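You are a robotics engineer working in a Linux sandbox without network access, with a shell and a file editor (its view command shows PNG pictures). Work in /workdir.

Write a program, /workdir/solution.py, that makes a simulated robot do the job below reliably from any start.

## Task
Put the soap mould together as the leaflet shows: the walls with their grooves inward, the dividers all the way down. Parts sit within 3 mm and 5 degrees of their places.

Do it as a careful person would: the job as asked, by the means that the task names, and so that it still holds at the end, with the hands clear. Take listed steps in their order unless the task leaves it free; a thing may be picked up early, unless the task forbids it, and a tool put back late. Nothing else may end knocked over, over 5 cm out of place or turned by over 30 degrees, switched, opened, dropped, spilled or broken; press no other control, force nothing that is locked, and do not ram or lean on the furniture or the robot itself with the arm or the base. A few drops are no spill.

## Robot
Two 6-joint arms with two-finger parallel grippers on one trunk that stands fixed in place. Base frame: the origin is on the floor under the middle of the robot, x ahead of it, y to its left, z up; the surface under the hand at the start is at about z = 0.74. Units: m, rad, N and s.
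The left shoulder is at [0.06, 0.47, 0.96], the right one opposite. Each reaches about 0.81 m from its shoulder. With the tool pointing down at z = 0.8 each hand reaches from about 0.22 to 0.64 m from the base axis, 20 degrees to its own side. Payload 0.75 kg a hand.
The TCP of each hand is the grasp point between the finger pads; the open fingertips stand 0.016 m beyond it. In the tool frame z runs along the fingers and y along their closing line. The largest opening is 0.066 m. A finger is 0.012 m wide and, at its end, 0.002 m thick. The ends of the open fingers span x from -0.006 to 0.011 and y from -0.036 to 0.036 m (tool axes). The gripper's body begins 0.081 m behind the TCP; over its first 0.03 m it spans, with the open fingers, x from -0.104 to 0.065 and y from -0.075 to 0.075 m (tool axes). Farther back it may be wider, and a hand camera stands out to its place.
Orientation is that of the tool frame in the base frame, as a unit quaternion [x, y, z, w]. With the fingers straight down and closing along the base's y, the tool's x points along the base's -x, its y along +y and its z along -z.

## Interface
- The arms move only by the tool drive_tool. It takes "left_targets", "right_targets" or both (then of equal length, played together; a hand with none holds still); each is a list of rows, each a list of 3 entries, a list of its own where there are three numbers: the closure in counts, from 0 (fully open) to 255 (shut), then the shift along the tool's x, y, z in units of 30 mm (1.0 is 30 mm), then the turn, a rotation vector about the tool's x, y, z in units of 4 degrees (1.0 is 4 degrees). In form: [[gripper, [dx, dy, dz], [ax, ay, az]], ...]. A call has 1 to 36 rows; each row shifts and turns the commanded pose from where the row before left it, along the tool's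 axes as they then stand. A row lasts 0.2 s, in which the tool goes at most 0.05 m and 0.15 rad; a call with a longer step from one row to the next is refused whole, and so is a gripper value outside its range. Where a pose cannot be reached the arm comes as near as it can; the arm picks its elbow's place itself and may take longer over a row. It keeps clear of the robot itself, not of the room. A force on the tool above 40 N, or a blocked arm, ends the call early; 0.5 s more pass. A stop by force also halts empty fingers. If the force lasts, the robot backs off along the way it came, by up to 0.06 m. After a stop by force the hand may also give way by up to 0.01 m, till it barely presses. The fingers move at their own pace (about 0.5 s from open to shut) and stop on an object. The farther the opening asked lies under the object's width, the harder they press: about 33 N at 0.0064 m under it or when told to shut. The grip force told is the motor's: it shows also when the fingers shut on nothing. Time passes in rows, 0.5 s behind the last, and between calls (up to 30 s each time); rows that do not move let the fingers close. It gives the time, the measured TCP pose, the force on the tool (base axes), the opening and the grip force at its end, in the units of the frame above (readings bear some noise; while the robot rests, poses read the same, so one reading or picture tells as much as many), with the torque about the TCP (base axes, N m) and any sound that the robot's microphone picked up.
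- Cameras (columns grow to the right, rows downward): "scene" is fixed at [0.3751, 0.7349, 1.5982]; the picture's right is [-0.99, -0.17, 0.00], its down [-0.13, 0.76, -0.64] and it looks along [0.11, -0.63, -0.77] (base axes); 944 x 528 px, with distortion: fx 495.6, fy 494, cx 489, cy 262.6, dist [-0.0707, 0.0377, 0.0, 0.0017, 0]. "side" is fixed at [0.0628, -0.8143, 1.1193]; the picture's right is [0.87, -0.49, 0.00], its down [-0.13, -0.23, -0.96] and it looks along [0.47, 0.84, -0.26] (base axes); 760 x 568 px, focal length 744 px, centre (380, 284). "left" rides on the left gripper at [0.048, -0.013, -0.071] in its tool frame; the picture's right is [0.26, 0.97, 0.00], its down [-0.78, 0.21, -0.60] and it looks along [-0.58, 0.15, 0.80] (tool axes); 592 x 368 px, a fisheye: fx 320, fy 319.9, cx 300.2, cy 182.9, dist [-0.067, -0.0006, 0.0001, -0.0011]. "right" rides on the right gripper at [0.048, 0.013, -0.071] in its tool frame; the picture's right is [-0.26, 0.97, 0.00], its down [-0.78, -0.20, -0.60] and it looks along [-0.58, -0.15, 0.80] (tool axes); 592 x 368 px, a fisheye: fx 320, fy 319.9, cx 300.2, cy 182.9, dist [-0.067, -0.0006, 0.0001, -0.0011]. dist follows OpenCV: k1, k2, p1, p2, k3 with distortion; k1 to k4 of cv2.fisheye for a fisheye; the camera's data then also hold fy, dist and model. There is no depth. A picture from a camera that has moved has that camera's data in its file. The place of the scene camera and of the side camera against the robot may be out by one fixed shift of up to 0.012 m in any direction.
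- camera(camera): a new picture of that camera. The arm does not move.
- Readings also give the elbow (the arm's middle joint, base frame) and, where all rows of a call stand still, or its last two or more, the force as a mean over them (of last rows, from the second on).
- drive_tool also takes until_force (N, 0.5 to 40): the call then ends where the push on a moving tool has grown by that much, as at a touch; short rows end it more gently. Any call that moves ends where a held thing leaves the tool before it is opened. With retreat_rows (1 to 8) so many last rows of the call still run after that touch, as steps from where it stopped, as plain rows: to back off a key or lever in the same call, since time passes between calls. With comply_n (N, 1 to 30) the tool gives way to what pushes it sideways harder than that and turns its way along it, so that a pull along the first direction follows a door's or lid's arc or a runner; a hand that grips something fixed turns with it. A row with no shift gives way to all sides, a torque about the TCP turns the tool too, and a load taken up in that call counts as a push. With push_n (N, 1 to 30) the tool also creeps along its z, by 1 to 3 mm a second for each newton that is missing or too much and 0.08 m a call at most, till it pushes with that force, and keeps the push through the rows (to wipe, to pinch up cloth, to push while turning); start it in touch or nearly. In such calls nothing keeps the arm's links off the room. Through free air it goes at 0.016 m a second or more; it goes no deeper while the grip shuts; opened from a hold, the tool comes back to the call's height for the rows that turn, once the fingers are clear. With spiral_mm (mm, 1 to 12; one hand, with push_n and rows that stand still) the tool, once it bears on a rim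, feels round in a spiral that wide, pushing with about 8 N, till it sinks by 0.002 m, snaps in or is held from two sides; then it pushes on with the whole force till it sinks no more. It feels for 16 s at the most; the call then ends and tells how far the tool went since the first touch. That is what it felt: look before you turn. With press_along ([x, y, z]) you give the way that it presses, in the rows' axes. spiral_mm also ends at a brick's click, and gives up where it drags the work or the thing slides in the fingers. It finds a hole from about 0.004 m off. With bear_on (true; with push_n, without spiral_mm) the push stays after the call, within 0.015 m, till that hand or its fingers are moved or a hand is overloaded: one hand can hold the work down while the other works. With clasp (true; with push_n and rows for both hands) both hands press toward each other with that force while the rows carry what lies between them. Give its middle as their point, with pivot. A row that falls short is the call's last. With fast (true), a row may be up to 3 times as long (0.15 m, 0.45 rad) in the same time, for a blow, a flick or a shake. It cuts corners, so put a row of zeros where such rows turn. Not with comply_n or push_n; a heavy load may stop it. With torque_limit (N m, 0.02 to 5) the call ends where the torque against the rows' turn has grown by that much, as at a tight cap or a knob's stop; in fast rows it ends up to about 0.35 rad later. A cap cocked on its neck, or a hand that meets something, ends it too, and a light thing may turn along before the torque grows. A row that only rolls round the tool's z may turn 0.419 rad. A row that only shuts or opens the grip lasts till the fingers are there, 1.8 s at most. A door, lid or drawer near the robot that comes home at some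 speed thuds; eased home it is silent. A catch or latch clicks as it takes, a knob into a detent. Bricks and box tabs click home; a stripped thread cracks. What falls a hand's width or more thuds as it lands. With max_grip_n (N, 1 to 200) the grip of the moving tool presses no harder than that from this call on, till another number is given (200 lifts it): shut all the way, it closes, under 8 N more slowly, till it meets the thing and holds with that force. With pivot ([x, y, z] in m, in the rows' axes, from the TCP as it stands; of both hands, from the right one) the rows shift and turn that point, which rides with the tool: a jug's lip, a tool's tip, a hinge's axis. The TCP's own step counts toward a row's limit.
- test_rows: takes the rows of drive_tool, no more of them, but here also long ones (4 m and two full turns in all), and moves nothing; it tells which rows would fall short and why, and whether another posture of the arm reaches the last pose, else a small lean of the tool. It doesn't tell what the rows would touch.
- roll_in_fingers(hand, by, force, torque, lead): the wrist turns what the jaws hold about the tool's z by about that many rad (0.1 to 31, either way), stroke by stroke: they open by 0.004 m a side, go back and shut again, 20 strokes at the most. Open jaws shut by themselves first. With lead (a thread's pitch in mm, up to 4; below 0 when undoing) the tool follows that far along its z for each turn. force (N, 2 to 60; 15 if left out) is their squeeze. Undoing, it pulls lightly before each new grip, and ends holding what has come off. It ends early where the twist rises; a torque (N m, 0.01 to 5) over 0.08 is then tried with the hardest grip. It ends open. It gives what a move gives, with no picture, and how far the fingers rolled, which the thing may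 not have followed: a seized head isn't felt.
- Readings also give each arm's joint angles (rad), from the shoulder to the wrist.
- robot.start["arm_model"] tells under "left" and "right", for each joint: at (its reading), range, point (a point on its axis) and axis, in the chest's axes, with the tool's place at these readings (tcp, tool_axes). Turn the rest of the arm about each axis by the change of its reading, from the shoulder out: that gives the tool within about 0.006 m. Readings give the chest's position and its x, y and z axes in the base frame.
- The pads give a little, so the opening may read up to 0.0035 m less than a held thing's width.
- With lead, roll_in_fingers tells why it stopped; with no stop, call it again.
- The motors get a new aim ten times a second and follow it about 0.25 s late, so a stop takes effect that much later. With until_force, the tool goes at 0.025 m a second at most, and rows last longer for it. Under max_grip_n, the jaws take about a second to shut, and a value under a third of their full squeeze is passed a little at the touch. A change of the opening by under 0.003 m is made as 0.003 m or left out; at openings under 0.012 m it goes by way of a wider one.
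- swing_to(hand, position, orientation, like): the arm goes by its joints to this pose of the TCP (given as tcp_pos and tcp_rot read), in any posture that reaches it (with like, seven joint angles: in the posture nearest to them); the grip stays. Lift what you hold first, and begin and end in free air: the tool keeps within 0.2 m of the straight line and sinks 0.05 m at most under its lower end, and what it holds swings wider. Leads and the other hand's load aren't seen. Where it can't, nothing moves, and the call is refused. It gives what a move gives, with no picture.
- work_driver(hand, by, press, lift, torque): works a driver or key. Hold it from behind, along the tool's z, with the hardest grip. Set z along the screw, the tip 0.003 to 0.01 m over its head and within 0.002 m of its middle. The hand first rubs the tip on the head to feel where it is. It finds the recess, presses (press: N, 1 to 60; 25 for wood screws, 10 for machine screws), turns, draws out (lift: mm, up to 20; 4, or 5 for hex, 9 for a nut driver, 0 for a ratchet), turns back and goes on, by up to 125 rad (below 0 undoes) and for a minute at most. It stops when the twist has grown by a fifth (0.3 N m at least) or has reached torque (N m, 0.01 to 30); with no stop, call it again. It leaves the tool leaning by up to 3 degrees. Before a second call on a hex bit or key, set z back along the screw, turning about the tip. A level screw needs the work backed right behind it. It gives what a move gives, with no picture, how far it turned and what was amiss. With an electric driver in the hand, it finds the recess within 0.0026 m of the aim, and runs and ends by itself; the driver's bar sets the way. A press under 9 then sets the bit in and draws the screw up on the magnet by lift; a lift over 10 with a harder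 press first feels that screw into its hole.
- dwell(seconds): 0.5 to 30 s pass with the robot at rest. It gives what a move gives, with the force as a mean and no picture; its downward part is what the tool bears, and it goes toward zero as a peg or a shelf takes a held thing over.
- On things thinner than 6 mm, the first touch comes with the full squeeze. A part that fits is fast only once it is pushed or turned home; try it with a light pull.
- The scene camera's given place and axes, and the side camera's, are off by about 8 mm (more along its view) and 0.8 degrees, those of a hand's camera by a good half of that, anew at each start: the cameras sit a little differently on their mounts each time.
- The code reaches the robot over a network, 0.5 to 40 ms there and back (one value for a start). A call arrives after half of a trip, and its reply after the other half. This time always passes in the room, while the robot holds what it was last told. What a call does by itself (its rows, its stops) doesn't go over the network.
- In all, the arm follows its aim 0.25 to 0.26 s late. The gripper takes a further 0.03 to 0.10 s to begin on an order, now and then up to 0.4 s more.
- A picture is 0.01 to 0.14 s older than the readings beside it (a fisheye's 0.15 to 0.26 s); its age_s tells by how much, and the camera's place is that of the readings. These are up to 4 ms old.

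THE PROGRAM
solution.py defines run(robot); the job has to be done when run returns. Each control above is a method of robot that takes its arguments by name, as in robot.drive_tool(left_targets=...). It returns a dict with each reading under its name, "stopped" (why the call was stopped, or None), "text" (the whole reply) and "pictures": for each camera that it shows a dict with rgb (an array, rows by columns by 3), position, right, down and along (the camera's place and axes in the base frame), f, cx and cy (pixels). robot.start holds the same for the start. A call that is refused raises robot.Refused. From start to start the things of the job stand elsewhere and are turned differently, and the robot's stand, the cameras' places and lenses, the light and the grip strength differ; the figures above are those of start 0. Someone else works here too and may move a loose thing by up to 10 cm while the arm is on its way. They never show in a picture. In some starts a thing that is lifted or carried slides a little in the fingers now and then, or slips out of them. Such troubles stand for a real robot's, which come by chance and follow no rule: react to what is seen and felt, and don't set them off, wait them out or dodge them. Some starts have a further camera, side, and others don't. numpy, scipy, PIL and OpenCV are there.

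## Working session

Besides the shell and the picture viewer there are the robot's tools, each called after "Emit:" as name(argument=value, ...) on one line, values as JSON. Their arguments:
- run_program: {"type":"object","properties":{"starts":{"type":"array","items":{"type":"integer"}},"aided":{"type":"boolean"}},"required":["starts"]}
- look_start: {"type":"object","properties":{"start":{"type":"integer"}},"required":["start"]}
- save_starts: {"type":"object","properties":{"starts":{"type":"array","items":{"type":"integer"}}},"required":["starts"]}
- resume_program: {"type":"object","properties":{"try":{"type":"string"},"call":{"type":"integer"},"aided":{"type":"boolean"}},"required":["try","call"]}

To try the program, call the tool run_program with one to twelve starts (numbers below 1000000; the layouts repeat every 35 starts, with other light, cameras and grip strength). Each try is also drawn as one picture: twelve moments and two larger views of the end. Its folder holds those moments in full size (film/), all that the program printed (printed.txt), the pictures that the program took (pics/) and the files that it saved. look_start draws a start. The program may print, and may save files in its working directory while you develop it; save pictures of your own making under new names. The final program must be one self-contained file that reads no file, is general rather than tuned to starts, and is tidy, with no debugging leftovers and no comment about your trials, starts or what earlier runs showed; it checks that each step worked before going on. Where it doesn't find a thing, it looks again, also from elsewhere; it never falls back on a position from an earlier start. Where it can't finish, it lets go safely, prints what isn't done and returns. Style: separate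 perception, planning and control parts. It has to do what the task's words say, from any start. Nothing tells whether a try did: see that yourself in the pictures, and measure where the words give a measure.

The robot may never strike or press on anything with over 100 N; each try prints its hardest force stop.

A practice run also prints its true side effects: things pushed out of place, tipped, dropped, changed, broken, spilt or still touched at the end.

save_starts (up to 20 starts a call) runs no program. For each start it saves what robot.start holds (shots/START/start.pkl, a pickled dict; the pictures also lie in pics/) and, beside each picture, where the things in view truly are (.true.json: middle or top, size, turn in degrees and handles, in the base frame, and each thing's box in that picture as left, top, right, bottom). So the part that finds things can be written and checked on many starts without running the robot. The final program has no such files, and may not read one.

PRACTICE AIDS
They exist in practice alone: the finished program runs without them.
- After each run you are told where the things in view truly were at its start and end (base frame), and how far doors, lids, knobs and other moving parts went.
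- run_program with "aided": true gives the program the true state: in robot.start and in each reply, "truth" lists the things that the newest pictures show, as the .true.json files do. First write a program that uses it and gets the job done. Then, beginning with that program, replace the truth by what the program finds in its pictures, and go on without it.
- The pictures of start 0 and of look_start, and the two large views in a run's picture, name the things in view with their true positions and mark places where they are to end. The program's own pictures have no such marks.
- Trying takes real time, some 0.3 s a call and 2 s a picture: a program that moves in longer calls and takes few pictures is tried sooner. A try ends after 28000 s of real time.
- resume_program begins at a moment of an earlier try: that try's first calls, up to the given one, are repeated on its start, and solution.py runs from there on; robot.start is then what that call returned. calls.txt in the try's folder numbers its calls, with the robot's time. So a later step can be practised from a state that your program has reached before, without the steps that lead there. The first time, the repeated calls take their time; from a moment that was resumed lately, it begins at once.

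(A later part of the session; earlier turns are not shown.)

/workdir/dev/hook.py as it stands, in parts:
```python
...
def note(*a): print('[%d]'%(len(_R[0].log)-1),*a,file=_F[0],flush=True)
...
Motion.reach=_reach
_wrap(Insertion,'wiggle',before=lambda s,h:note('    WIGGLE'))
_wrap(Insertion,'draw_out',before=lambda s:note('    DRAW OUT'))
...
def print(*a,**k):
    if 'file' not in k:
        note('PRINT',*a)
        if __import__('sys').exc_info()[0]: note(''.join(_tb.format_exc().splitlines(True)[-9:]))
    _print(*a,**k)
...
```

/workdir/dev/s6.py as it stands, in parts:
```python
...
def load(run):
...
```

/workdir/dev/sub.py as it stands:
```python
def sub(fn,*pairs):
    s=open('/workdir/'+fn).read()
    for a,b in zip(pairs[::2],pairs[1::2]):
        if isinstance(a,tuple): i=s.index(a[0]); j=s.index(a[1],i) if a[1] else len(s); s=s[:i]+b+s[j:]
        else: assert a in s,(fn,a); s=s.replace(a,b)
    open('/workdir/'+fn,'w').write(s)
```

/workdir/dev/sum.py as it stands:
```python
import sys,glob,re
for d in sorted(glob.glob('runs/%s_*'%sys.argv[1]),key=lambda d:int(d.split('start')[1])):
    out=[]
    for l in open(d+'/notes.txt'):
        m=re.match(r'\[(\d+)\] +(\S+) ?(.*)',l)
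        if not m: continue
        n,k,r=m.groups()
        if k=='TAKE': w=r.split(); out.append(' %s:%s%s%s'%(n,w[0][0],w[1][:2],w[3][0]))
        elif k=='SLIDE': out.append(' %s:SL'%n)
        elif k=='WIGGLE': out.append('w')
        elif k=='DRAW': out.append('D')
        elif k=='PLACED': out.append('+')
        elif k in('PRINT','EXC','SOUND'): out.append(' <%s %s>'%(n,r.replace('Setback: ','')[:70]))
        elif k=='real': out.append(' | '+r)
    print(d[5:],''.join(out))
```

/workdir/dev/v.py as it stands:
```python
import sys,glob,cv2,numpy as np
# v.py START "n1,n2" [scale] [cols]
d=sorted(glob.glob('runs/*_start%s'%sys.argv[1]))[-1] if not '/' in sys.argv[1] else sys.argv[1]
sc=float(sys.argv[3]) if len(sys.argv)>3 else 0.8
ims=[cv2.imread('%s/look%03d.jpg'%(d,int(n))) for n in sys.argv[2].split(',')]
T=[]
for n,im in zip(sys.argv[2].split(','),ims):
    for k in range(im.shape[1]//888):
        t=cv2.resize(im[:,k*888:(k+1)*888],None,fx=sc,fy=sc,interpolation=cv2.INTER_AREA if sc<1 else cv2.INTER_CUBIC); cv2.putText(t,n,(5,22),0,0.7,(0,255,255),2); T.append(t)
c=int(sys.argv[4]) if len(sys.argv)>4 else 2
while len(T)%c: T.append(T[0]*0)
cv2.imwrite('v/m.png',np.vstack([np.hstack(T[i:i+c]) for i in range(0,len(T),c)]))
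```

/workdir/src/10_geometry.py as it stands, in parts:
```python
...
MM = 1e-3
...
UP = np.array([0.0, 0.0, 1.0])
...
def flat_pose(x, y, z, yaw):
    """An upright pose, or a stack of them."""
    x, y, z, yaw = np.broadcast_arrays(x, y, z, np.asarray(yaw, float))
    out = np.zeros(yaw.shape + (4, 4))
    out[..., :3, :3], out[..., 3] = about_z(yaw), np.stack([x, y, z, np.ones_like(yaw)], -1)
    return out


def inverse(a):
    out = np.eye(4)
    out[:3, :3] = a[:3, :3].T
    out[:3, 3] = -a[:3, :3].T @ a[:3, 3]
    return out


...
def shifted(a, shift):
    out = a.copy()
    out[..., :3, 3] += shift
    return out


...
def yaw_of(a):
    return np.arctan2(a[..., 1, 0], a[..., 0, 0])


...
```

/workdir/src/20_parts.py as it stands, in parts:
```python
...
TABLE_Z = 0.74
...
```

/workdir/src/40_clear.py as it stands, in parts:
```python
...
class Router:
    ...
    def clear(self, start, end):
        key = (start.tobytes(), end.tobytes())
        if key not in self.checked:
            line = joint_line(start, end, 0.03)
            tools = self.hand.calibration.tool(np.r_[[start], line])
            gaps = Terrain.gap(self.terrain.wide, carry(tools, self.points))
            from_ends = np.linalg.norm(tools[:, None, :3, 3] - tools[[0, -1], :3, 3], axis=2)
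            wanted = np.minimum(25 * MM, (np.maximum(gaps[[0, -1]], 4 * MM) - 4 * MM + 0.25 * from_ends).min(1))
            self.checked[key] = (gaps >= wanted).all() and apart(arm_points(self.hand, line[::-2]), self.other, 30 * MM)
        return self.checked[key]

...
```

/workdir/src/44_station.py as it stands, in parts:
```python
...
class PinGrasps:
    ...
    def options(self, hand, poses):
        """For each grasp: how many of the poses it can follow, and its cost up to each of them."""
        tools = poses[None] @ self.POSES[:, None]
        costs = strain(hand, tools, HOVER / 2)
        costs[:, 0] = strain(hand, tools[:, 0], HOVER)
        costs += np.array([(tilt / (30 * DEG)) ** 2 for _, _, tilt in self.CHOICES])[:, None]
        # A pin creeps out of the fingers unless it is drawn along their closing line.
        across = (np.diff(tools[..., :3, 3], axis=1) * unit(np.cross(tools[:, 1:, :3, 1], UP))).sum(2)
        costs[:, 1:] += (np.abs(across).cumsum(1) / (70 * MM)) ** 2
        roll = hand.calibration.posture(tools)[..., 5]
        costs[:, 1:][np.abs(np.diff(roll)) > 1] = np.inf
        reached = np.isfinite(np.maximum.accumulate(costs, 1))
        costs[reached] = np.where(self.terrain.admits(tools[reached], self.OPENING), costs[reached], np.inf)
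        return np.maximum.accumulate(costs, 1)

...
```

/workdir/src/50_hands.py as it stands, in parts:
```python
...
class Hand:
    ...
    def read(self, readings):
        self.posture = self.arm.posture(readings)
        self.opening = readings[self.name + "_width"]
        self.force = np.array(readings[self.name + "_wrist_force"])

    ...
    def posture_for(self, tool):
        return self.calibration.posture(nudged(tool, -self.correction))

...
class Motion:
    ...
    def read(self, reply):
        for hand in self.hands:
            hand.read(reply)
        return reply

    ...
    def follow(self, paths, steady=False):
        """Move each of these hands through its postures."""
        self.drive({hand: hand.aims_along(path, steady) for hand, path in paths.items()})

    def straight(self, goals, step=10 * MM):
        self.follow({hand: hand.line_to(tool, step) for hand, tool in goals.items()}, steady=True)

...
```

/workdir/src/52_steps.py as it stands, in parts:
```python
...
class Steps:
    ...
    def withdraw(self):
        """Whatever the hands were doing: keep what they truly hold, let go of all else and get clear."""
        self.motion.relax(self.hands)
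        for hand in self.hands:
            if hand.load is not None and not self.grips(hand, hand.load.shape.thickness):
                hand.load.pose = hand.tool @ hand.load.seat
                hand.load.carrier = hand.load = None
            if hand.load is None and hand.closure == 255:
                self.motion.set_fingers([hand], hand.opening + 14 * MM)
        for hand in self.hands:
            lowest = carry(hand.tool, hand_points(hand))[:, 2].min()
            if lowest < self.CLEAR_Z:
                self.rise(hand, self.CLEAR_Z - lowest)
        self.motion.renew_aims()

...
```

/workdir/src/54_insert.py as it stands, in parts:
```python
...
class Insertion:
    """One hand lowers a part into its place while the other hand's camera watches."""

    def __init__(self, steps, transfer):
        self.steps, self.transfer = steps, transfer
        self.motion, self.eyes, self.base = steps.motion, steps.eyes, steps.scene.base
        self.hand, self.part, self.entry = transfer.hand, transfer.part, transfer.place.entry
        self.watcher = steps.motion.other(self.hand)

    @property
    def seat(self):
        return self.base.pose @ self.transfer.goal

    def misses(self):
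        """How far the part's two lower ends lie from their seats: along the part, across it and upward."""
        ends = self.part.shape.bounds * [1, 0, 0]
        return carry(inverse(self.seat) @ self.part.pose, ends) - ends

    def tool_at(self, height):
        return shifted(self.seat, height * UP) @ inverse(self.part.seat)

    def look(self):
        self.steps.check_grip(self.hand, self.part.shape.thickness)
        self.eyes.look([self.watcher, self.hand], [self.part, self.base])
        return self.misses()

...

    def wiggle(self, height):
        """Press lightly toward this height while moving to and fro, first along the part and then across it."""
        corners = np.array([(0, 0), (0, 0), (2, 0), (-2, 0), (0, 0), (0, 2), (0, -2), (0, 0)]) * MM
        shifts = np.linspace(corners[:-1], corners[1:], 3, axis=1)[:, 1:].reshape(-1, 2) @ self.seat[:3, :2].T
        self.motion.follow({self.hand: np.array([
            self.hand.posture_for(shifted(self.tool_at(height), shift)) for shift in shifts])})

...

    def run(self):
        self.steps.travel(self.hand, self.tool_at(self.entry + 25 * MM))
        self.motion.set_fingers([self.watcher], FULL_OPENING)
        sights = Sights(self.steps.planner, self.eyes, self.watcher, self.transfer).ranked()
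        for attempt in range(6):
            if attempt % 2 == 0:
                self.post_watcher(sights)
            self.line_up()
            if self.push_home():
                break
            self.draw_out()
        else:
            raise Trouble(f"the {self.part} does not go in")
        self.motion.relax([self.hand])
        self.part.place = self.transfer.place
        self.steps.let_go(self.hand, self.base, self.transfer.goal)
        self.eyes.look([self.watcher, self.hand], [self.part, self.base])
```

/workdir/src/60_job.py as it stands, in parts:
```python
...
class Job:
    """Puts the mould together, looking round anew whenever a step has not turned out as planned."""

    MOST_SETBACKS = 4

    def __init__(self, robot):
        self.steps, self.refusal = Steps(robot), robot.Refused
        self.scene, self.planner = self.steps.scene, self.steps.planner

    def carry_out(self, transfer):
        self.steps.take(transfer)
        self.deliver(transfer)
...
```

```bash
cd /workdir; cat > /tmp/e.py <<'E'
exec(open('/workdir/dev/sub.py').read())
sub('src/54_insert.py',
('    def wiggle(self, height):','    def run(self):'),
'''    def wiggle(self):
        """Press lightly and move to and fro, first along the part and then across it, most at an end that is held up."""
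        start, heights = shifted(self.hand.tool, -self.PRESS * UP), self.misses()[:, 2]
        uneven = np.clip((heights[1] - heights[0]) / (5 * MM), -1, 1)
        corners = np.array([(0, 0), (0, 0), (2, 0), (-2, 0), (0, 0), (0, 2), (0, -2), (0, 0)]) * MM
        tools = [self.seat @ flat_pose(x, y, 0, uneven * y / (0.35 * self.part.shape.length)) @ inverse(self.seat) @ start
                 for x, y in np.linspace(corners[:-1], corners[1:], 3, axis=1)[:, 1:].reshape(-1, 2)]
        self.motion.follow({self.hand: self.hand.posture_for(np.array(tools))})

    def sinks_to(self, height):
        """Look, and wiggle for as long as that helps, till the whole part is below this height."""
        highest, in_vain = self.look()[:, 2].max(), 0
        while highest > height and in_vain < 2:
            self.wiggle()
            before, highest = highest, self.look()[:, 2].max()
            in_vain += highest > before - 1.5 * MM
        return highest <= height

    def push_home(self):
        drop = self.misses()[:, 2].mean() - self.entry + 7 * MM
        self.motion.straight({self.hand: shifted(self.hand.tool, -drop * UP)}, 4 * MM)
        if not self.sinks_to(self.entry - 1.5 * MM):
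            return False
        for _ in range(2):
            self.motion.straight({self.hand: self.tool_at(-4 * MM)}, 6 * MM)
            if self.sinks_to(self.SEATED):
                return True
        return False

    def draw_out(self):
        """Lift the part clear, and level it on the way so that it does not jam."""
        for _ in range(3):
            self.motion.straight({self.hand: self.tool_at(self.entry + 8 * MM)}, 5 * MM)
            if self.look()[:, 2].min() > self.entry + 1 * MM:
                break

''',
'''watches."""

    def __init__''','''watches."""

    PRESS = 4 * MM      # how far below a touch the hand is sent
    SEATED = 3.2 * MM   # a part that seems no higher than this is let go

    def __init__''')
sub('src/40_clear.py','np.maximum(gaps[[0, -1]], 4 * MM) - 4 * MM + 0.25','np.maximum(gaps[[0, -1]], [-np.inf, 4 * MM]) - 4 * MM + 0.25')
sub('src/52_steps.py','''                hand.load.pose = hand.tool @ hand.load.seat
''','''                where = hand.tool @ hand.load.seat
                hand.load.pose = flat_pose(*where[:2, 3], TABLE_Z, yaw_of(where))
''')
sub('src/44_station.py','(70 * MM)) ** 2','(40 * MM)) ** 2')
sub('src/60_job.py','MOST_SETBACKS = 4','MOST_SETBACKS = 5')
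sub('dev/hook.py',"before=lambda s,h:note('    WIGGLE')","before=lambda s:note('    WIGGLE')")
E
python3 /tmp/e.py; dev/build.sh dev/hook.py
```

```text
2333 solution.py
```

Emit:
run_program(starts=[7,8,9,10,11,12,13,14,15,16,17,18], aided=true)

```text
start 7: the program ran to its end; ended at 944 s after 512 calls; force stops 0; side effects: none; picture: runs/017_start7/film.png
truly, at the start (base frame, m): soap mould base middle [0.578, -0.152, 0.765], turned -171.0 degrees; long side wall middle [0.521, 0.042, 0.762], turned -12.0 degrees; short end wall middle [0.6, 0.24, 0.762], turned 171.0 degrees; long side wall middle [0.632, 0.171, 0.762], turned 177.0 degrees; short end wall middle [0.606, 0.387, 0.762], turned -150.0 degrees; long divider middle [0.556, -0.386, 0.768], turned -33.0 degrees; short divider middle [0.532, -0.425, 0.777], turned -33.0 degrees; short divider middle [0.507, -0.464, 0.777], turned -33.0 degrees; short divider middle [0.482, -0.502, 0.777], turned -33.0 degrees; divider rack middle [0.519, -0.444, 0.754], turned -123.0 degrees
truly, at the end (base frame, m): soap mould base middle [0.347, 0.04, 0.765], turned 178.0 degrees; long side wall middle [0.352, 0.13, 0.79], turned -3.0 degrees; short end wall middle [0.223, 0.045, 0.79], turned 88.0 degrees; long side wall middle [0.344, -0.049, 0.79], turned 177.0 degrees; short end wall middle [0.474, 0.035, 0.79], turned -92.0 degrees; long divider middle [0.348, 0.039, 0.79], turned -2.0 degrees; short divider middle [0.408, 0.037, 0.799], turned 88.0 degrees; short divider middle [0.288, 0.042, 0.799], turned 88.0 degrees; short divider middle [0.348, 0.04, 0.799], turned -92.0 degrees; divider rack middle [0.525, -0.436, 0.754], turned -123.0 degrees
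Setback: the right hand finds no clear way

start 8: the program ran to its end; ended at 348 s after 210 calls; force stops 0; side effects: none; picture: runs/017_start8/film.png
truly, at the start (base frame, m): soap mould base middle [0.53, 0.056, 0.765], turned 4.0 degrees; long side wall middle [0.665, 0.254, 0.762], turned 18.0 degrees; short end wall middle [0.542, 0.472, 0.762], turned -2.0 degrees; long side wall middle [0.547, 0.368, 0.762], turned -180.0 degrees; short end wall middle [0.631, 0.419, 0.762], turned -9.0 degrees; long divider middle [0.467, -0.171, 0.768], turned 1.0 degrees; short divider middle [0.468, -0.217, 0.777], turned 1.0 degrees; short divider middle [0.469, -0.263, 0.777], turned 1.0 degrees; short divider middle [0.47, -0.309, 0.777], turned 1.0 degrees; divider rack middle [0.469, -0.24, 0.754], turned -89.0 degrees
truly, at the end (base frame, m): soap mould base middle [0.429, -0.005, 0.765], turned 1.0 degrees; long side wall middle [0.665, 0.254, 0.762], turned 18.0 degrees; short end wall middle [0.542, 0.472, 0.762], turned -2.0 degrees; long side wall middle [0.428, 0.084, 0.79], turned 1.0 degrees; short end wall middle [0.631, 0.419, 0.762], turned -9.0 degrees; long divider middle [0.467, -0.171, 0.768], turned 1.0 degrees; short divider middle [0.468, -0.217, 0.777], turned 1.0 degrees; short divider middle [0.469, -0.263, 0.777], turned 1.0 degrees; short divider middle [0.47, -0.309, 0.777], turned 1.0 degrees; divider rack middle [0.469, -0.24, 0.754], turned -89.0 degrees
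Setback: the base is not where it was
Setback: no hand can bring a side wall to its place
Setback: no hand can bring a side wall to its place
Setback: no hand can bring a side wall to its place
Setback: no hand can bring a side wall to its place

start 9: the program ran to its end; ended at 441 s after 263 calls; force stops 0; side effects: none; picture: runs/017_start9/film.png
truly, at the start (base frame, m): soap mould base middle [0.486, -0.023, 0.765], turned -16.0 degrees; long side wall middle [0.55, 0.185, 0.762], turned 0.0 degrees; short end wall middle [0.477, 0.295, 0.762], turned -9.0 degrees; long side wall middle [0.57, 0.239, 0.762], turned -3.0 degrees; short end wall middle [0.45, 0.416, 0.762], turned -35.0 degrees; long divider middle [0.433, -0.331, 0.768], turned 34.0 degrees; short divider middle [0.458, -0.369, 0.777], turned 34.0 degrees; short divider middle [0.484, -0.407, 0.777], turned 34.0 degrees; short divider middle [0.509, -0.446, 0.777], turned 34.0 degrees; divider rack middle [0.471, -0.388, 0.754], turned -56.0 degrees
truly, at the end (base frame, m): soap mould base middle [0.35, 0.045, 0.765], turned -1.0 degrees; long side wall middle [0.352, 0.133, 0.79], turned -1.0 degrees; short end wall middle [0.477, 0.295, 0.762], turned -9.0 degrees; long side wall middle [0.348, -0.044, 0.79], turned 179.0 degrees; short end wall middle [0.473, 0.444, 0.747], turned -35.0 degrees; long divider middle [0.433, -0.331, 0.768], turned 34.0 degrees; short divider middle [0.458, -0.369, 0.777], turned 34.0 degrees; short divider middle [0.484, -0.407, 0.777], turned 34.0 degrees; short divider middle [0.509, -0.446, 0.777], turned 34.0 degrees; divider rack middle [0.471, -0.388, 0.754], turned -56.0 degrees
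Setback: a move was stopped: stopped in row 8 (left hand): the held thing left the tool; the commanded pose is now the measured one
Setback: not found: end wall
Setback: not found: end wall
Setback: not found: end wall
Setback: not found: end wall

start 10: the program ran to its end; ended at 731 s after 401 calls; force stops 0; side effects: none; picture: runs/017_start10/film.png
truly, at the start (base frame, m): soap mould base middle [0.481, -0.05, 0.765], turned -143.0 degrees; long side wall middle [0.557, 0.166, 0.762], turned 2.0 degrees; short end wall middle [0.711, 0.314, 0.762], turned -141.0 degrees; long side wall middle [0.438, 0.269, 0.762], turned -171.0 degrees; short end wall middle [0.492, 0.455, 0.762], turned 136.0 degrees; long divider middle [0.473, -0.319, 0.768], turned 26.0 degrees; short divider middle [0.493, -0.361, 0.777], turned 26.0 degrees; short divider middle [0.513, -0.402, 0.777], turned 26.0 degrees; short divider middle [0.533, -0.444, 0.777], turned 26.0 degrees; divider rack middle [0.503, -0.382, 0.754], turned -64.0 degrees
truly, at the end (base frame, m): soap mould base middle [0.353, 0.026, 0.765], turned 180.0 degrees; long side wall middle [0.354, 0.116, 0.79], turned 0.0 degrees; short end wall middle [0.228, 0.027, 0.79], turned 90.0 degrees; long side wall middle [0.353, -0.063, 0.79], turned 180.0 degrees; short end wall middle [0.478, 0.027, 0.79], turned -90.0 degrees; long divider middle [0.354, 0.028, 0.79], turned 180.0 degrees; short divider middle [0.354, 0.028, 0.799], turned -90.0 degrees; short divider middle [0.294, 0.027, 0.799], turned 90.0 degrees; short divider middle [0.414, 0.028, 0.799], turned 90.0 degrees; divider rack middle [0.5, -0.377, 0.754], turned -64.0 degrees

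start 11: the program ran to its end; ended at 872 s after 485 calls; force stops 0; side effects: none; picture: runs/017_start11/film.png
truly, at the start (base frame, m): soap mould base middle [0.49, -0.053, 0.765], turned -33.0 degrees; long side wall middle [0.558, 0.156, 0.762], turned 1.0 degrees; short end wall middle [0.669, 0.306, 0.762], turned 149.0 degrees; long side wall middle [0.57, 0.203, 0.762], turned 2.0 degrees; short end wall middle [0.46, 0.46, 0.762], turned -135.0 degrees; long divider middle [0.491, -0.299, 0.768], turned 5.0 degrees; short divider middle [0.495, -0.345, 0.777], turned 5.0 degrees; short divider middle [0.499, -0.39, 0.777], turned 5.0 degrees; short divider middle [0.502, -0.436, 0.777], turned 5.0 degrees; divider rack middle [0.497, -0.367, 0.754], turned -85.0 degrees
truly, at the end (base frame, m): soap mould base middle [0.354, 0.054, 0.765], turned 0.0 degrees; long side wall middle [0.354, -0.035, 0.79], turned 180.0 degrees; short end wall middle [0.228, 0.054, 0.79], turned 90.0 degrees; long side wall middle [0.354, 0.143, 0.79], turned 0.0 degrees; short end wall middle [0.48, 0.054, 0.79], turned -90.0 degrees; long divider middle [0.355, 0.054, 0.79], turned 0.0 degrees; short divider middle [0.354, 0.054, 0.799], turned -90.0 degrees; short divider middle [0.414, 0.054, 0.799], turned -90.0 degrees; short divider middle [0.295, 0.055, 0.799], turned 90.0 degrees; divider rack middle [0.496, -0.368, 0.754], turned -85.0 degrees
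Setback: a move was stopped: stopped in row 9 (left hand): the held thing left the tool; the commanded pose is now the measured one

start 12: the program ran to its end; ended at 186 s after 131 calls; force stops 0; side effects: none; picture: runs/017_start12/film.png
truly, at the start (base frame, m): soap mould base middle [0.479, -0.172, 0.765], turned 178.0 degrees; long side wall middle [0.439, 0.077, 0.762], turned 143.0 degrees; short end wall middle [0.513, 0.25, 0.762], turned 0.0 degrees; long side wall middle [0.602, 0.212, 0.762], turned -180.0 degrees; short end wall middle [0.521, 0.366, 0.762], turned 50.0 degrees; long divider middle [0.478, -0.351, 0.768], turned -13.0 degrees; short divider middle [0.468, -0.396, 0.777], turned -13.0 degrees; short divider middle [0.458, -0.44, 0.777], turned -13.0 degrees; short divider middle [0.448, -0.485, 0.777], turned -13.0 degrees; divider rack middle [0.463, -0.418, 0.754], turned -103.0 degrees
truly, at the end (base frame, m): soap mould base middle [0.479, -0.172, 0.765], turned 178.0 degrees; long side wall middle [0.439, 0.077, 0.762], turned 143.0 degrees; short end wall middle [0.513, 0.25, 0.762], turned 0.0 degrees; long side wall middle [0.602, 0.212, 0.762], turned -180.0 degrees; short end wall middle [0.521, 0.366, 0.762], turned 50.0 degrees; long divider middle [0.478, -0.351, 0.768], turned -13.0 degrees; short divider middle [0.468, -0.396, 0.777], turned -13.0 degrees; short divider middle [0.458, -0.44, 0.777], turned -13.0 degrees; short divider middle [0.448, -0.485, 0.777], turned -13.0 degrees; divider rack middle [0.463, -0.418, 0.754], turned -103.0 degrees
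Setback: not found: side wall
Setback: the base was not seen by both hands
Setback: the base was not seen by both hands
Setback: the base was not seen by both hands
Setback: the base was not seen by both hands

start 13: the program ran to its end; ended at 773 s after 411 calls; force stops 0; side effects: none; picture: runs/017_start13/film.png
truly, at the start (base frame, m): soap mould base middle [0.528, 0.011, 0.765], turned -39.0 degrees; long side wall middle [0.61, 0.235, 0.762], turned -2.0 degrees; short end wall middle [0.546, 0.352, 0.762], turned 12.0 degrees; long side wall middle [0.495, 0.282, 0.762], turned 2.0 degrees; short end wall middle [0.716, 0.449, 0.762], turned -114.0 degrees; long divider middle [0.624, -0.283, 0.768], turned -23.0 degrees; short divider middle [0.606, -0.325, 0.777], turned -23.0 degrees; short divider middle [0.588, -0.368, 0.777], turned -23.0 degrees; short divider middle [0.57, -0.41, 0.777], turned -23.0 degrees
truly, at the end (base frame, m): soap mould base middle [0.353, 0.031, 0.765], turned 0.0 degrees; long side wall middle [0.354, 0.12, 0.79], turned 0.0 degrees; short end wall middle [0.48, 0.031, 0.79], turned -90.0 degrees; long side wall middle [0.353, -0.059, 0.79], turned 180.0 degrees; short end wall middle [0.228, 0.031, 0.79], turned 90.0 degrees; long divider middle [0.354, 0.032, 0.79], turned 0.0 degrees; short divider middle [0.414, 0.032, 0.799], turned 90.0 degrees; short divider middle [0.354, 0.031, 0.799], turned 90.0 degrees; short divider middle [0.294, 0.032, 0.799], turned 90.0 degrees; divider rack middle [0.597, -0.344, 0.754], turned -113.0 degrees

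start 14: the program ran to its end; ended at 701 s after 399 calls; force stops 0; side effects: none; picture: runs/017_start14/film.png
truly, at the start (base frame, m): soap mould base middle [0.449, 0.002, 0.765], turned 15.0 degrees; long side wall middle [0.635, 0.215, 0.762], turned -3.0 degrees; short end wall middle [0.42, 0.364, 0.762], turned -4.0 degrees; long side wall middle [0.597, 0.281, 0.762], turned -1.0 degrees; short end wall middle [0.615, 0.412, 0.762], turned 7.0 degrees; long divider middle [0.531, -0.274, 0.768], turned 15.0 degrees; short divider middle [0.542, -0.318, 0.777], turned 15.0 degrees; short divider middle [0.554, -0.363, 0.777], turned 15.0 degrees; short divider middle [0.566, -0.407, 0.777], turned 15.0 degrees
truly, at the end (base frame, m): soap mould base middle [0.348, 0.043, 0.765], turned 1.0 degrees; long side wall middle [0.347, 0.132, 0.79], turned 1.0 degrees; short end wall middle [0.224, 0.04, 0.79], turned 91.0 degrees; long side wall middle [0.35, -0.046, 0.79], turned -179.0 degrees; short end wall middle [0.474, 0.046, 0.79], turned -89.0 degrees; long divider middle [0.348, 0.043, 0.79], turned 1.0 degrees; short divider middle [0.289, 0.042, 0.799], turned 91.0 degrees; short divider middle [0.349, 0.044, 0.799], turned 91.0 degrees; short divider middle [0.409, 0.044, 0.799], turned 91.0 degrees; divider rack middle [0.547, -0.337, 0.754], turned -76.0 degrees

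start 15: the program ran to its end; ended at 356 s after 212 calls; force stops 0; side effects: none; picture: runs/017_start15/film.png
truly, at the start (base frame, m): soap mould base middle [0.53, 0.018, 0.765], turned 174.0 degrees; long side wall middle [0.523, 0.232, 0.762], turned 179.0 degrees; short end wall middle [0.627, 0.383, 0.762], turned 1.0 degrees; long side wall middle [0.494, 0.3, 0.762], turned 3.0 degrees; short end wall middle [0.556, 0.499, 0.762], turned -80.0 degrees; long divider middle [0.528, -0.236, 0.768], turned -26.0 degrees; short divider middle [0.507, -0.277, 0.777], turned -26.0 degrees; short divider middle [0.487, -0.319, 0.777], turned -26.0 degrees; short divider middle [0.466, -0.36, 0.777], turned -26.0 degrees; divider rack middle [0.497, -0.298, 0.754], turned -116.0 degrees
truly, at the end (base frame, m): soap mould base middle [0.53, 0.018, 0.765], turned 174.0 degrees; long side wall middle [0.523, 0.232, 0.762], turned 179.0 degrees; short end wall middle [0.627, 0.383, 0.762], turned 1.0 degrees; long side wall middle [0.494, 0.3, 0.762], turned 3.0 degrees; short end wall middle [0.556, 0.499, 0.762], turned -80.0 degrees; long divider middle [0.528, -0.236, 0.768], turned -26.0 degrees; short divider middle [0.507, -0.277, 0.777], turned -26.0 degrees; short divider middle [0.487, -0.319, 0.777], turned -26.0 degrees; short divider middle [0.466, -0.36, 0.777], turned -26.0 degrees; divider rack middle [0.497, -0.298, 0.754], turned -116.0 degrees; leaflet middle [0.897, 0.049, 0.873], turned -85.0 degrees
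Setback: the base is not where it was
Setback: the base is not where it was
Setback: the base is not where it was
Setback: the base is not where it was
Setback: the base is not where it was

start 16: the program ran to its end; ended at 900 s after 509 calls; force stops 0; side effects: none; picture: runs/017_start16/film.png
truly, at the start (base frame, m): soap mould base middle [0.533, -0.032, 0.765], turned -166.0 degrees; long side wall middle [0.641, 0.193, 0.762], turned -177.0 degrees; short end wall middle [0.564, 0.32, 0.762], turned -16.0 degrees; long side wall middle [0.57, 0.236, 0.762], turned 0.0 degrees; short end wall middle [0.536, 0.148, 0.762], turned -3.0 degrees; long divider middle [0.602, -0.295, 0.768], turned -24.0 degrees; short divider middle [0.583, -0.336, 0.777], turned -24.0 degrees; short divider middle [0.564, -0.378, 0.777], turned -24.0 degrees; short divider middle [0.545, -0.42, 0.777], turned -24.0 degrees
truly, at the end (base frame, m): soap mould base middle [0.362, 0.027, 0.765], turned 173.0 degrees; long side wall middle [0.351, -0.061, 0.79], turned 173.0 degrees; short end wall middle [0.237, 0.043, 0.79], turned 83.0 degrees; long side wall middle [0.373, 0.115, 0.79], turned -7.0 degrees; short end wall middle [0.486, 0.012, 0.79], turned -97.0 degrees; long divider middle [0.362, 0.028, 0.79], turned -7.0 degrees; short divider middle [0.584, -0.333, 0.777], turned -25.0 degrees; short divider middle [0.351, 0.019, 0.815], turned 62.0 degrees; short divider middle [0.303, 0.035, 0.799], turned 83.0 degrees; divider rack middle [0.574, -0.354, 0.754], turned -115.0 degrees
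Setback: the base is not where it was
Setback: the end wall faces the other way
Setback: a move was stopped: stopped in row 8 (right hand): the held thing left the tool; the commanded pose is now the measured one
Setback: not found: short divider
Setback: not found: short divider

start 17: the program ran to its end; ended at 737 s after 417 calls; force stops 0; side effects: none; picture: runs/017_start17/film.png
truly, at the start (base frame, m): soap mould base middle [0.525, -0.055, 0.765], turned 33.0 degrees; long side wall middle [0.683, 0.16, 0.762], turned -5.0 degrees; short end wall middle [0.471, 0.338, 0.762], turned 144.0 degrees; long side wall middle [0.354, 0.24, 0.762], turned 177.0 degrees; short end wall middle [0.64, 0.439, 0.762], turned 64.0 degrees; long divider middle [0.547, -0.271, 0.768], turned 5.0 degrees; short divider middle [0.551, -0.317, 0.777], turned 5.0 degrees; short divider middle [0.555, -0.363, 0.777], turned 5.0 degrees; short divider middle [0.559, -0.409, 0.777], turned 5.0 degrees; divider rack middle [0.553, -0.34, 0.754], turned -85.0 degrees
truly, at the end (base frame, m): soap mould base middle [0.357, 0.023, 0.765], turned 2.0 degrees; long side wall middle [0.355, 0.113, 0.79], turned 2.0 degrees; short end wall middle [0.231, 0.02, 0.79], turned 92.0 degrees; long side wall middle [0.36, -0.066, 0.79], turned -178.0 degrees; short end wall middle [0.483, 0.027, 0.79], turned -88.0 degrees; long divider middle [0.358, 0.024, 0.79], turned 2.0 degrees; short divider middle [0.418, 0.027, 0.799], turned 92.0 degrees; short divider middle [0.298, 0.022, 0.799], turned 92.0 degrees; short divider middle [0.358, 0.024, 0.799], turned 92.0 degrees; divider rack middle [0.553, -0.34, 0.754], turned -85.0 degrees

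start 18: the program ran to its end; ended at 815 s after 443 calls; force stops 0; side effects: none; picture: runs/017_start18/film.png
truly, at the start (base frame, m): soap mould base middle [0.605, -0.092, 0.765], turned 14.0 degrees; long side wall middle [0.459, 0.108, 0.762], turned -3.0 degrees; short end wall middle [0.509, 0.229, 0.762], turned 9.0 degrees; long side wall middle [0.518, 0.179, 0.762], turned 1.0 degrees; short end wall middle [0.525, 0.36, 0.762], turned 2.0 degrees; long divider middle [0.607, -0.296, 0.768], turned 15.0 degrees; short divider middle [0.619, -0.34, 0.777], turned 15.0 degrees; short divider middle [0.631, -0.385, 0.777], turned 15.0 degrees; short divider middle [0.643, -0.429, 0.777], turned 15.0 degrees
truly, at the end (base frame, m): soap mould base middle [0.35, 0.04, 0.765], turned 0.0 degrees; long side wall middle [0.351, -0.049, 0.79], turned -180.0 degrees; short end wall middle [0.225, 0.04, 0.79], turned 91.0 degrees; long side wall middle [0.35, 0.13, 0.79], turned 0.0 degrees; short end wall middle [0.476, 0.042, 0.79], turned -90.0 degrees; long divider middle [0.35, 0.041, 0.79], turned 0.0 degrees; short divider middle [0.35, 0.042, 0.799], turned 90.0 degrees; short divider middle [0.29, 0.041, 0.799], turned 90.0 degrees; short divider middle [0.41, 0.042, 0.799], turned 91.0 degrees; divider rack middle [0.625, -0.36, 0.754], turned -75.0 degrees
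```

```bash
cd /workdir; python3 dev/sum.py 017 | cut -c1-420; cat > dev/moves.py <<'E'
# moves.py RUNNO : jumps of things between pictures, from the truth
import pickle,sys,glob,numpy as np
for d in sorted(glob.glob('runs/%s_*'%sys.argv[1]),key=lambda d:int(d.split('start')[1])):
    L=pickle.load(open(d+'/log.pkl','rb')); last=None; lastn=0
    for n,(k,a,o) in enumerate(L):
        T=o.get('truth')
        if not T: continue
        cur={}
        for t in T: cur.setdefault(t['name'],[]).append(t)
        if last:
            for name in ('divider rack','soap mould base'):
                if name in cur and name in last:
                    dd=np.array(cur[name][0]['centre'])-last[name][0]['centre']
                    if np.abs(dd).max()>0.004: print(d[5:],lastn,n,name,np.round(dd*1000),cur[name][0]['yaw']-last[name][0]['yaw'])
        last={**(last or {}),**cur}; lastn=n
E
python3 dev/moves.py 017 | grep rack
```

```text
017_start7  27:lsiA 47:SL 74:SL 105:lsi0+ 148:lsi1+ 186:len3+ 229:len2ww+ 285:rlo4 <297 the right hand finds no clear way>wwD+ 377:rsh7+ 418:rsh6+ 467:rsh5+ | 1095 s, cpu 54 s
017_start8  27:SL 54:lsi1 <70 the base is not where it was>+ <129 no hand can bring a side wall to its place> <158 no hand can bring a side wall to its place> <184 no hand can bring a side wall to its place> <210 no hand can bring a side wall to its place> | 411 s, cpu 33 s
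017_start9  27:SL 52:lsi1+ 94:lsi0+ 138:len2 <152 a move was stopped: stopped in row 8 (left hand): the held thing left > <185 not found: end wall> <211 not found: end wall> <237 not found: end wall> <263 not found: end wall> | 487 s, cpu 35 s
017_start10  27:SL 54:SL 81:lsi0+ 119:lsi1+ 161:len2+ 199:len3+ 243:rlo4+ 282:rsh7+ 319:rsh6+ 361:rsh5+ | 839 s, cpu 46 s
017_start11  27:lsiA 49:SL 77:lsi1 <88 a move was stopped: stopped in row 9 (left hand): the held thing left > 121:lsi1+ 166:lsi0+ 203:len3+ 242:len2+ 281:rlo4+ 334:rsh5+ 376:rsh6wwD+ 445:rsh7+ | 1003 s, cpu 53 s
017_start12  <27 not found: side wall> <53 the base was not seen by both hands> <79 the base was not seen by both hands> <105 the base was not seen by both hands> <131 the base was not seen by both hands> | 243 s, cpu 29 s
017_start13  27:SL 55:lsi1+ 92:lsi0+ 139:len3+ 187:len2+ 225:rlo4w+ 276:rsh5+ 325:rsh6+ 369:rsh7+ | 879 s, cpu 47 s
017_start14  27:SL 52:lsi0+ 88:lsi1+ 136:len3wwD+ 201:len2+ 239:rlo4+ 279:rsh7+ 316:rsh6+ 354:rsh5+ | 849 s, cpu 45 s
017_start15  27:SL <37 the base is not where it was> 68:SL <83 the base is not where it was> 114:SL <126 the base is not where it was> 157:SL <167 the base is not where it was> 198:SL <212 the base is not where it was> | 377 s, cpu 33 s
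017_start16  27:SL 53:lsi0+ 90:lsi1 <125 the base is not where it was>+ 179:len3wwD+ 247:lenA 272:ren2 <277 the end wall faces the other way> 305:ren2+ 342:rlo4+ 385:rsh7+ 424:rsh6 <449 a move was stopped: stopped in row 8 (right hand): the held thing left> <483 not found: short divider> <509 not found: short divider> | 984 s, cpu 57 s
017_start17  27:SL 54:lsi1+ 101:lsi0+ 144:len3+ 191:len2+ 234:rlo4+ 275:rsh7+ 318:rsh6+ 363:rsh5+ | 867 s, cpu 49 s
017_start18  27:lsiA 49:SL 77:SL 106:lsi0+ 152:lsi1+ 190:len3+ 233:len2+ 270:rlo4+ 311:rsh7+ 350:rsh6+ 394:rsh5+ | 904 s, cpu 51 s
017_start7 479 480 divider rack [3. 4. 0.] 0.0
```

```bash
cd /workdir; grep -v '^  *File\|^    [a-z~]\|^<run\|^$\|~~~' runs/017_start16/notes.txt | sed -n '/\[424\]/,/\[483\]/p' | cut -c1-170; echo; grep -v '^  *File\|^    [a-z~]\|^<run\|^$\|~~~' runs/017_start8/notes.txt | sed -n '1,/\[129\]/p' | cut -c1-170 | head -30; grep -E 'look|SLIDE' runs/017_start15/notes.txt | head -12;  python3 dev/moves.py 017 | grep 'start8 '
```

```text
[424]   look short 256/269 base 1656/1810 corr l[ 0.5  0.4 -1.7] r[-0.1 -0.9  2.6]
[424]   PLACED [[-0.1, -0.7, 0.1], [-0.1, -1.0, 0.1]]
[424] TAKE right short divider 6 c1.9 off0 tilt10 lean0
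[429]   look short 116/124 corr r[-0.6  0.1 -0.6]
[432]       reach r [[-2.0,-0.9,0.6],[-1.2,-0.9,0.2]]
[434]   look short 126/140 corr r[-0.1  0.1 -0.6]
[435]   closed in [ 0.63 -1.61  0.88]
[437]   taken w2.9 grip [0.47 0.   0.97]
[443]   look short 212/237 base 1276/1407 corr l[ 1.4 -0.1 -2.1] r[-0.9 -0.5  1.3]
[443]     miss x1.2 y0.6,-0.5 z18.7,17.3 roll0.1 grip [-1.2  0.5  7.3] [ 0.3 -0.4  0.1] sd [0.35 0.23 0.31] F [-2. -4.  0.]
[445]       reach r [[2.5,0.6,-1.0],[-0.9,0.7,0.0]]
[448]   look short 214/243 base 1420/1556 corr l[ 0.9 -0.1 -2.1] r[-0.9 -0.   1.6]
[448]     miss x0.3 y1.0,1.6 z4.5,5.4 roll0.1 grip [-0.4  0.3  7.2] [ 0.4  0.  -0.1] sd [0.32 0.22 0.31] F [2. 3. 3.]
[449] STOPPED stopped in row 8 (right hand): the held thing left the tool; the commanded pose is now the measured one
[449] PRINT Setback: a move was stopped: stopped in row 8 (right hand): the held thing left the tool; the commanded pose is now the measured one
[449]   File "solution.py", line 2311, in f
[454] LOOK ROUND
[483] PRINT Setback: not found: short divider

[0] LOOK ROUND
[27] SLIDE [0.54 0.05] 3 -> [0.35 0.04] -0
[32]   look base 374/443 corr l[-1.1 -0.7  0.5] r[ 0.8 -0.4  0.3]
[35]       reach l [[0.9,1.3,-1.1],[0.0,0.0,0.6]]
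[35]       reach r [[-1.1,0.1,2.7],[0.1,0.0,-0.1]]
[38]   look base 192/453 corr l[-1.   0.1  1.6] r[ 1.  -0.8 -0.9]
[39]       reach l [[-0.4,-0.1,0.1]]
[39]       reach r [[0.7,0.0,0.1]]
[42]   look base 255/479 corr l[-2.6  3.4  4.1] r[ 1.5 -2.9  3.4]
[54]   look base 357/529 corr l[-0.5  1.1  2.1] r[ 0.8 -1.5 -0.5]
[54]   slid, off by [ 2.05 -0.41] -0.5
[54] TAKE left side wall 1 c2.9 off13 tilt-10 lean0
[58]   look side  227/241 corr l[ 0.  -1.5  0. ]
[60]       reach l [[-0.5,-0.5,-1.0]]
[62]   look side  225/267 corr l[-0.  -1.4 -0.9]
[63]   closed in [ 0.23 -0.83 -0.01]
[65]   taken w21.4 grip [-0.23  0.    0.03]
[70]   look side  294/405 base 26/258 corr r[0. 0. 0.] l[0. 0. 0.]
[70] PRINT Setback: the base is not where it was
[70]   File "solution.py", line 2118, in look
[72] LOOK ROUND
[105]   look side  344/380 base 132/162 corr r[-0.1 -0.3 -1.2] l[-0.4 -1.6  1.4]
[105]     miss x2.3 y0.6,-1.4 z20.3,23.8 roll1.3 grip [-0.3  0.3 -0.9] [-0.1  0.   0.2] sd [0.25 0.31 0.44] F [-1.  1.  0.]
[107]       reach l [[1.5,1.4,-2.8],[0.9,0.4,-2.1]]
[110]   look side  388/419 base 134/138 corr r[-0.1  0.5 -1.2] l[-0.1 -1.1  0.5]
[110]     miss x1.1 y1.6,0.3 z2.1,2.2 roll-0.0 grip [-0.3  0.1 -1.6] [0.1 0.3 0.2] sd [0.23 0.29 0.48] F [-3.  3.  1.]
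[111]       reach l [[0.4,0.4,0.7]]
[114]   look side  383/419 base 129/140 corr r[ 0.1  0.5 -1.2] l[-0.2 -1.   0.8]
[114]     miss x0.4 y0.9,0.5 z5.0,6.2 roll0.2 grip [-0.4  0.1 -1.6] [0.1 0.3 0.2] sd [0.25 0.3  0.44] F [ 1. -1.  2.]
[118]   look side  382/405 base 128/134 corr r[ 0.2  0.1 -1.3] l[-0.1 -0.8  0.7]
[27] SLIDE [0.54 0.02] 174 -> [0.35 0.03] 180
[32]   look base 390/461 corr l[-0.5  1.3 -0.1] r[ 0.  -0.5  0.3]
[37]   look base 179/476 corr l[-0.5  1.3 -0.1] r[ 0.  -0.5  0.3]
    self.eyes.look(self.hands, [base])
  File "solution.py", line 2291, in _look
    try: return _look0(self,hands,wanted,*a,**k)
  File "solution.py", line 1280, in look
[68] SLIDE [0.54 0.02] 174 -> [0.35 0.03] 180
[73]   look base 394/471 corr l[-0.8  1.8 -0.2] r[ 0.2 -0.3  0.2]
[79]   look base 197/475 corr l[0.5 2.5 1.3] r[-0.5 -1.7  1.7]
[83]   look base 173/465 corr l[0.5 2.5 1.3] r[-0.5 -1.7  1.7]
    self.eyes.look(self.hands, [base])
017_start8 43 44 soap mould base [-48.  -5.   0.] -2.0
017_start8 44 45 soap mould base [-50.  -3.   0.] -1.0
017_start8 45 46 soap mould base [-39.  -3.   0.] 0.0
017_start8 46 47 soap mould base [-43.  -2.   0.] -1.0
017_start8 55 56 soap mould base [ 80. -49.   0.] 1.0
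```

```bash
cd /workdir; python3 dev/v.py 15 "32,37,83" 0.8 2
```

```text
(no output)
```

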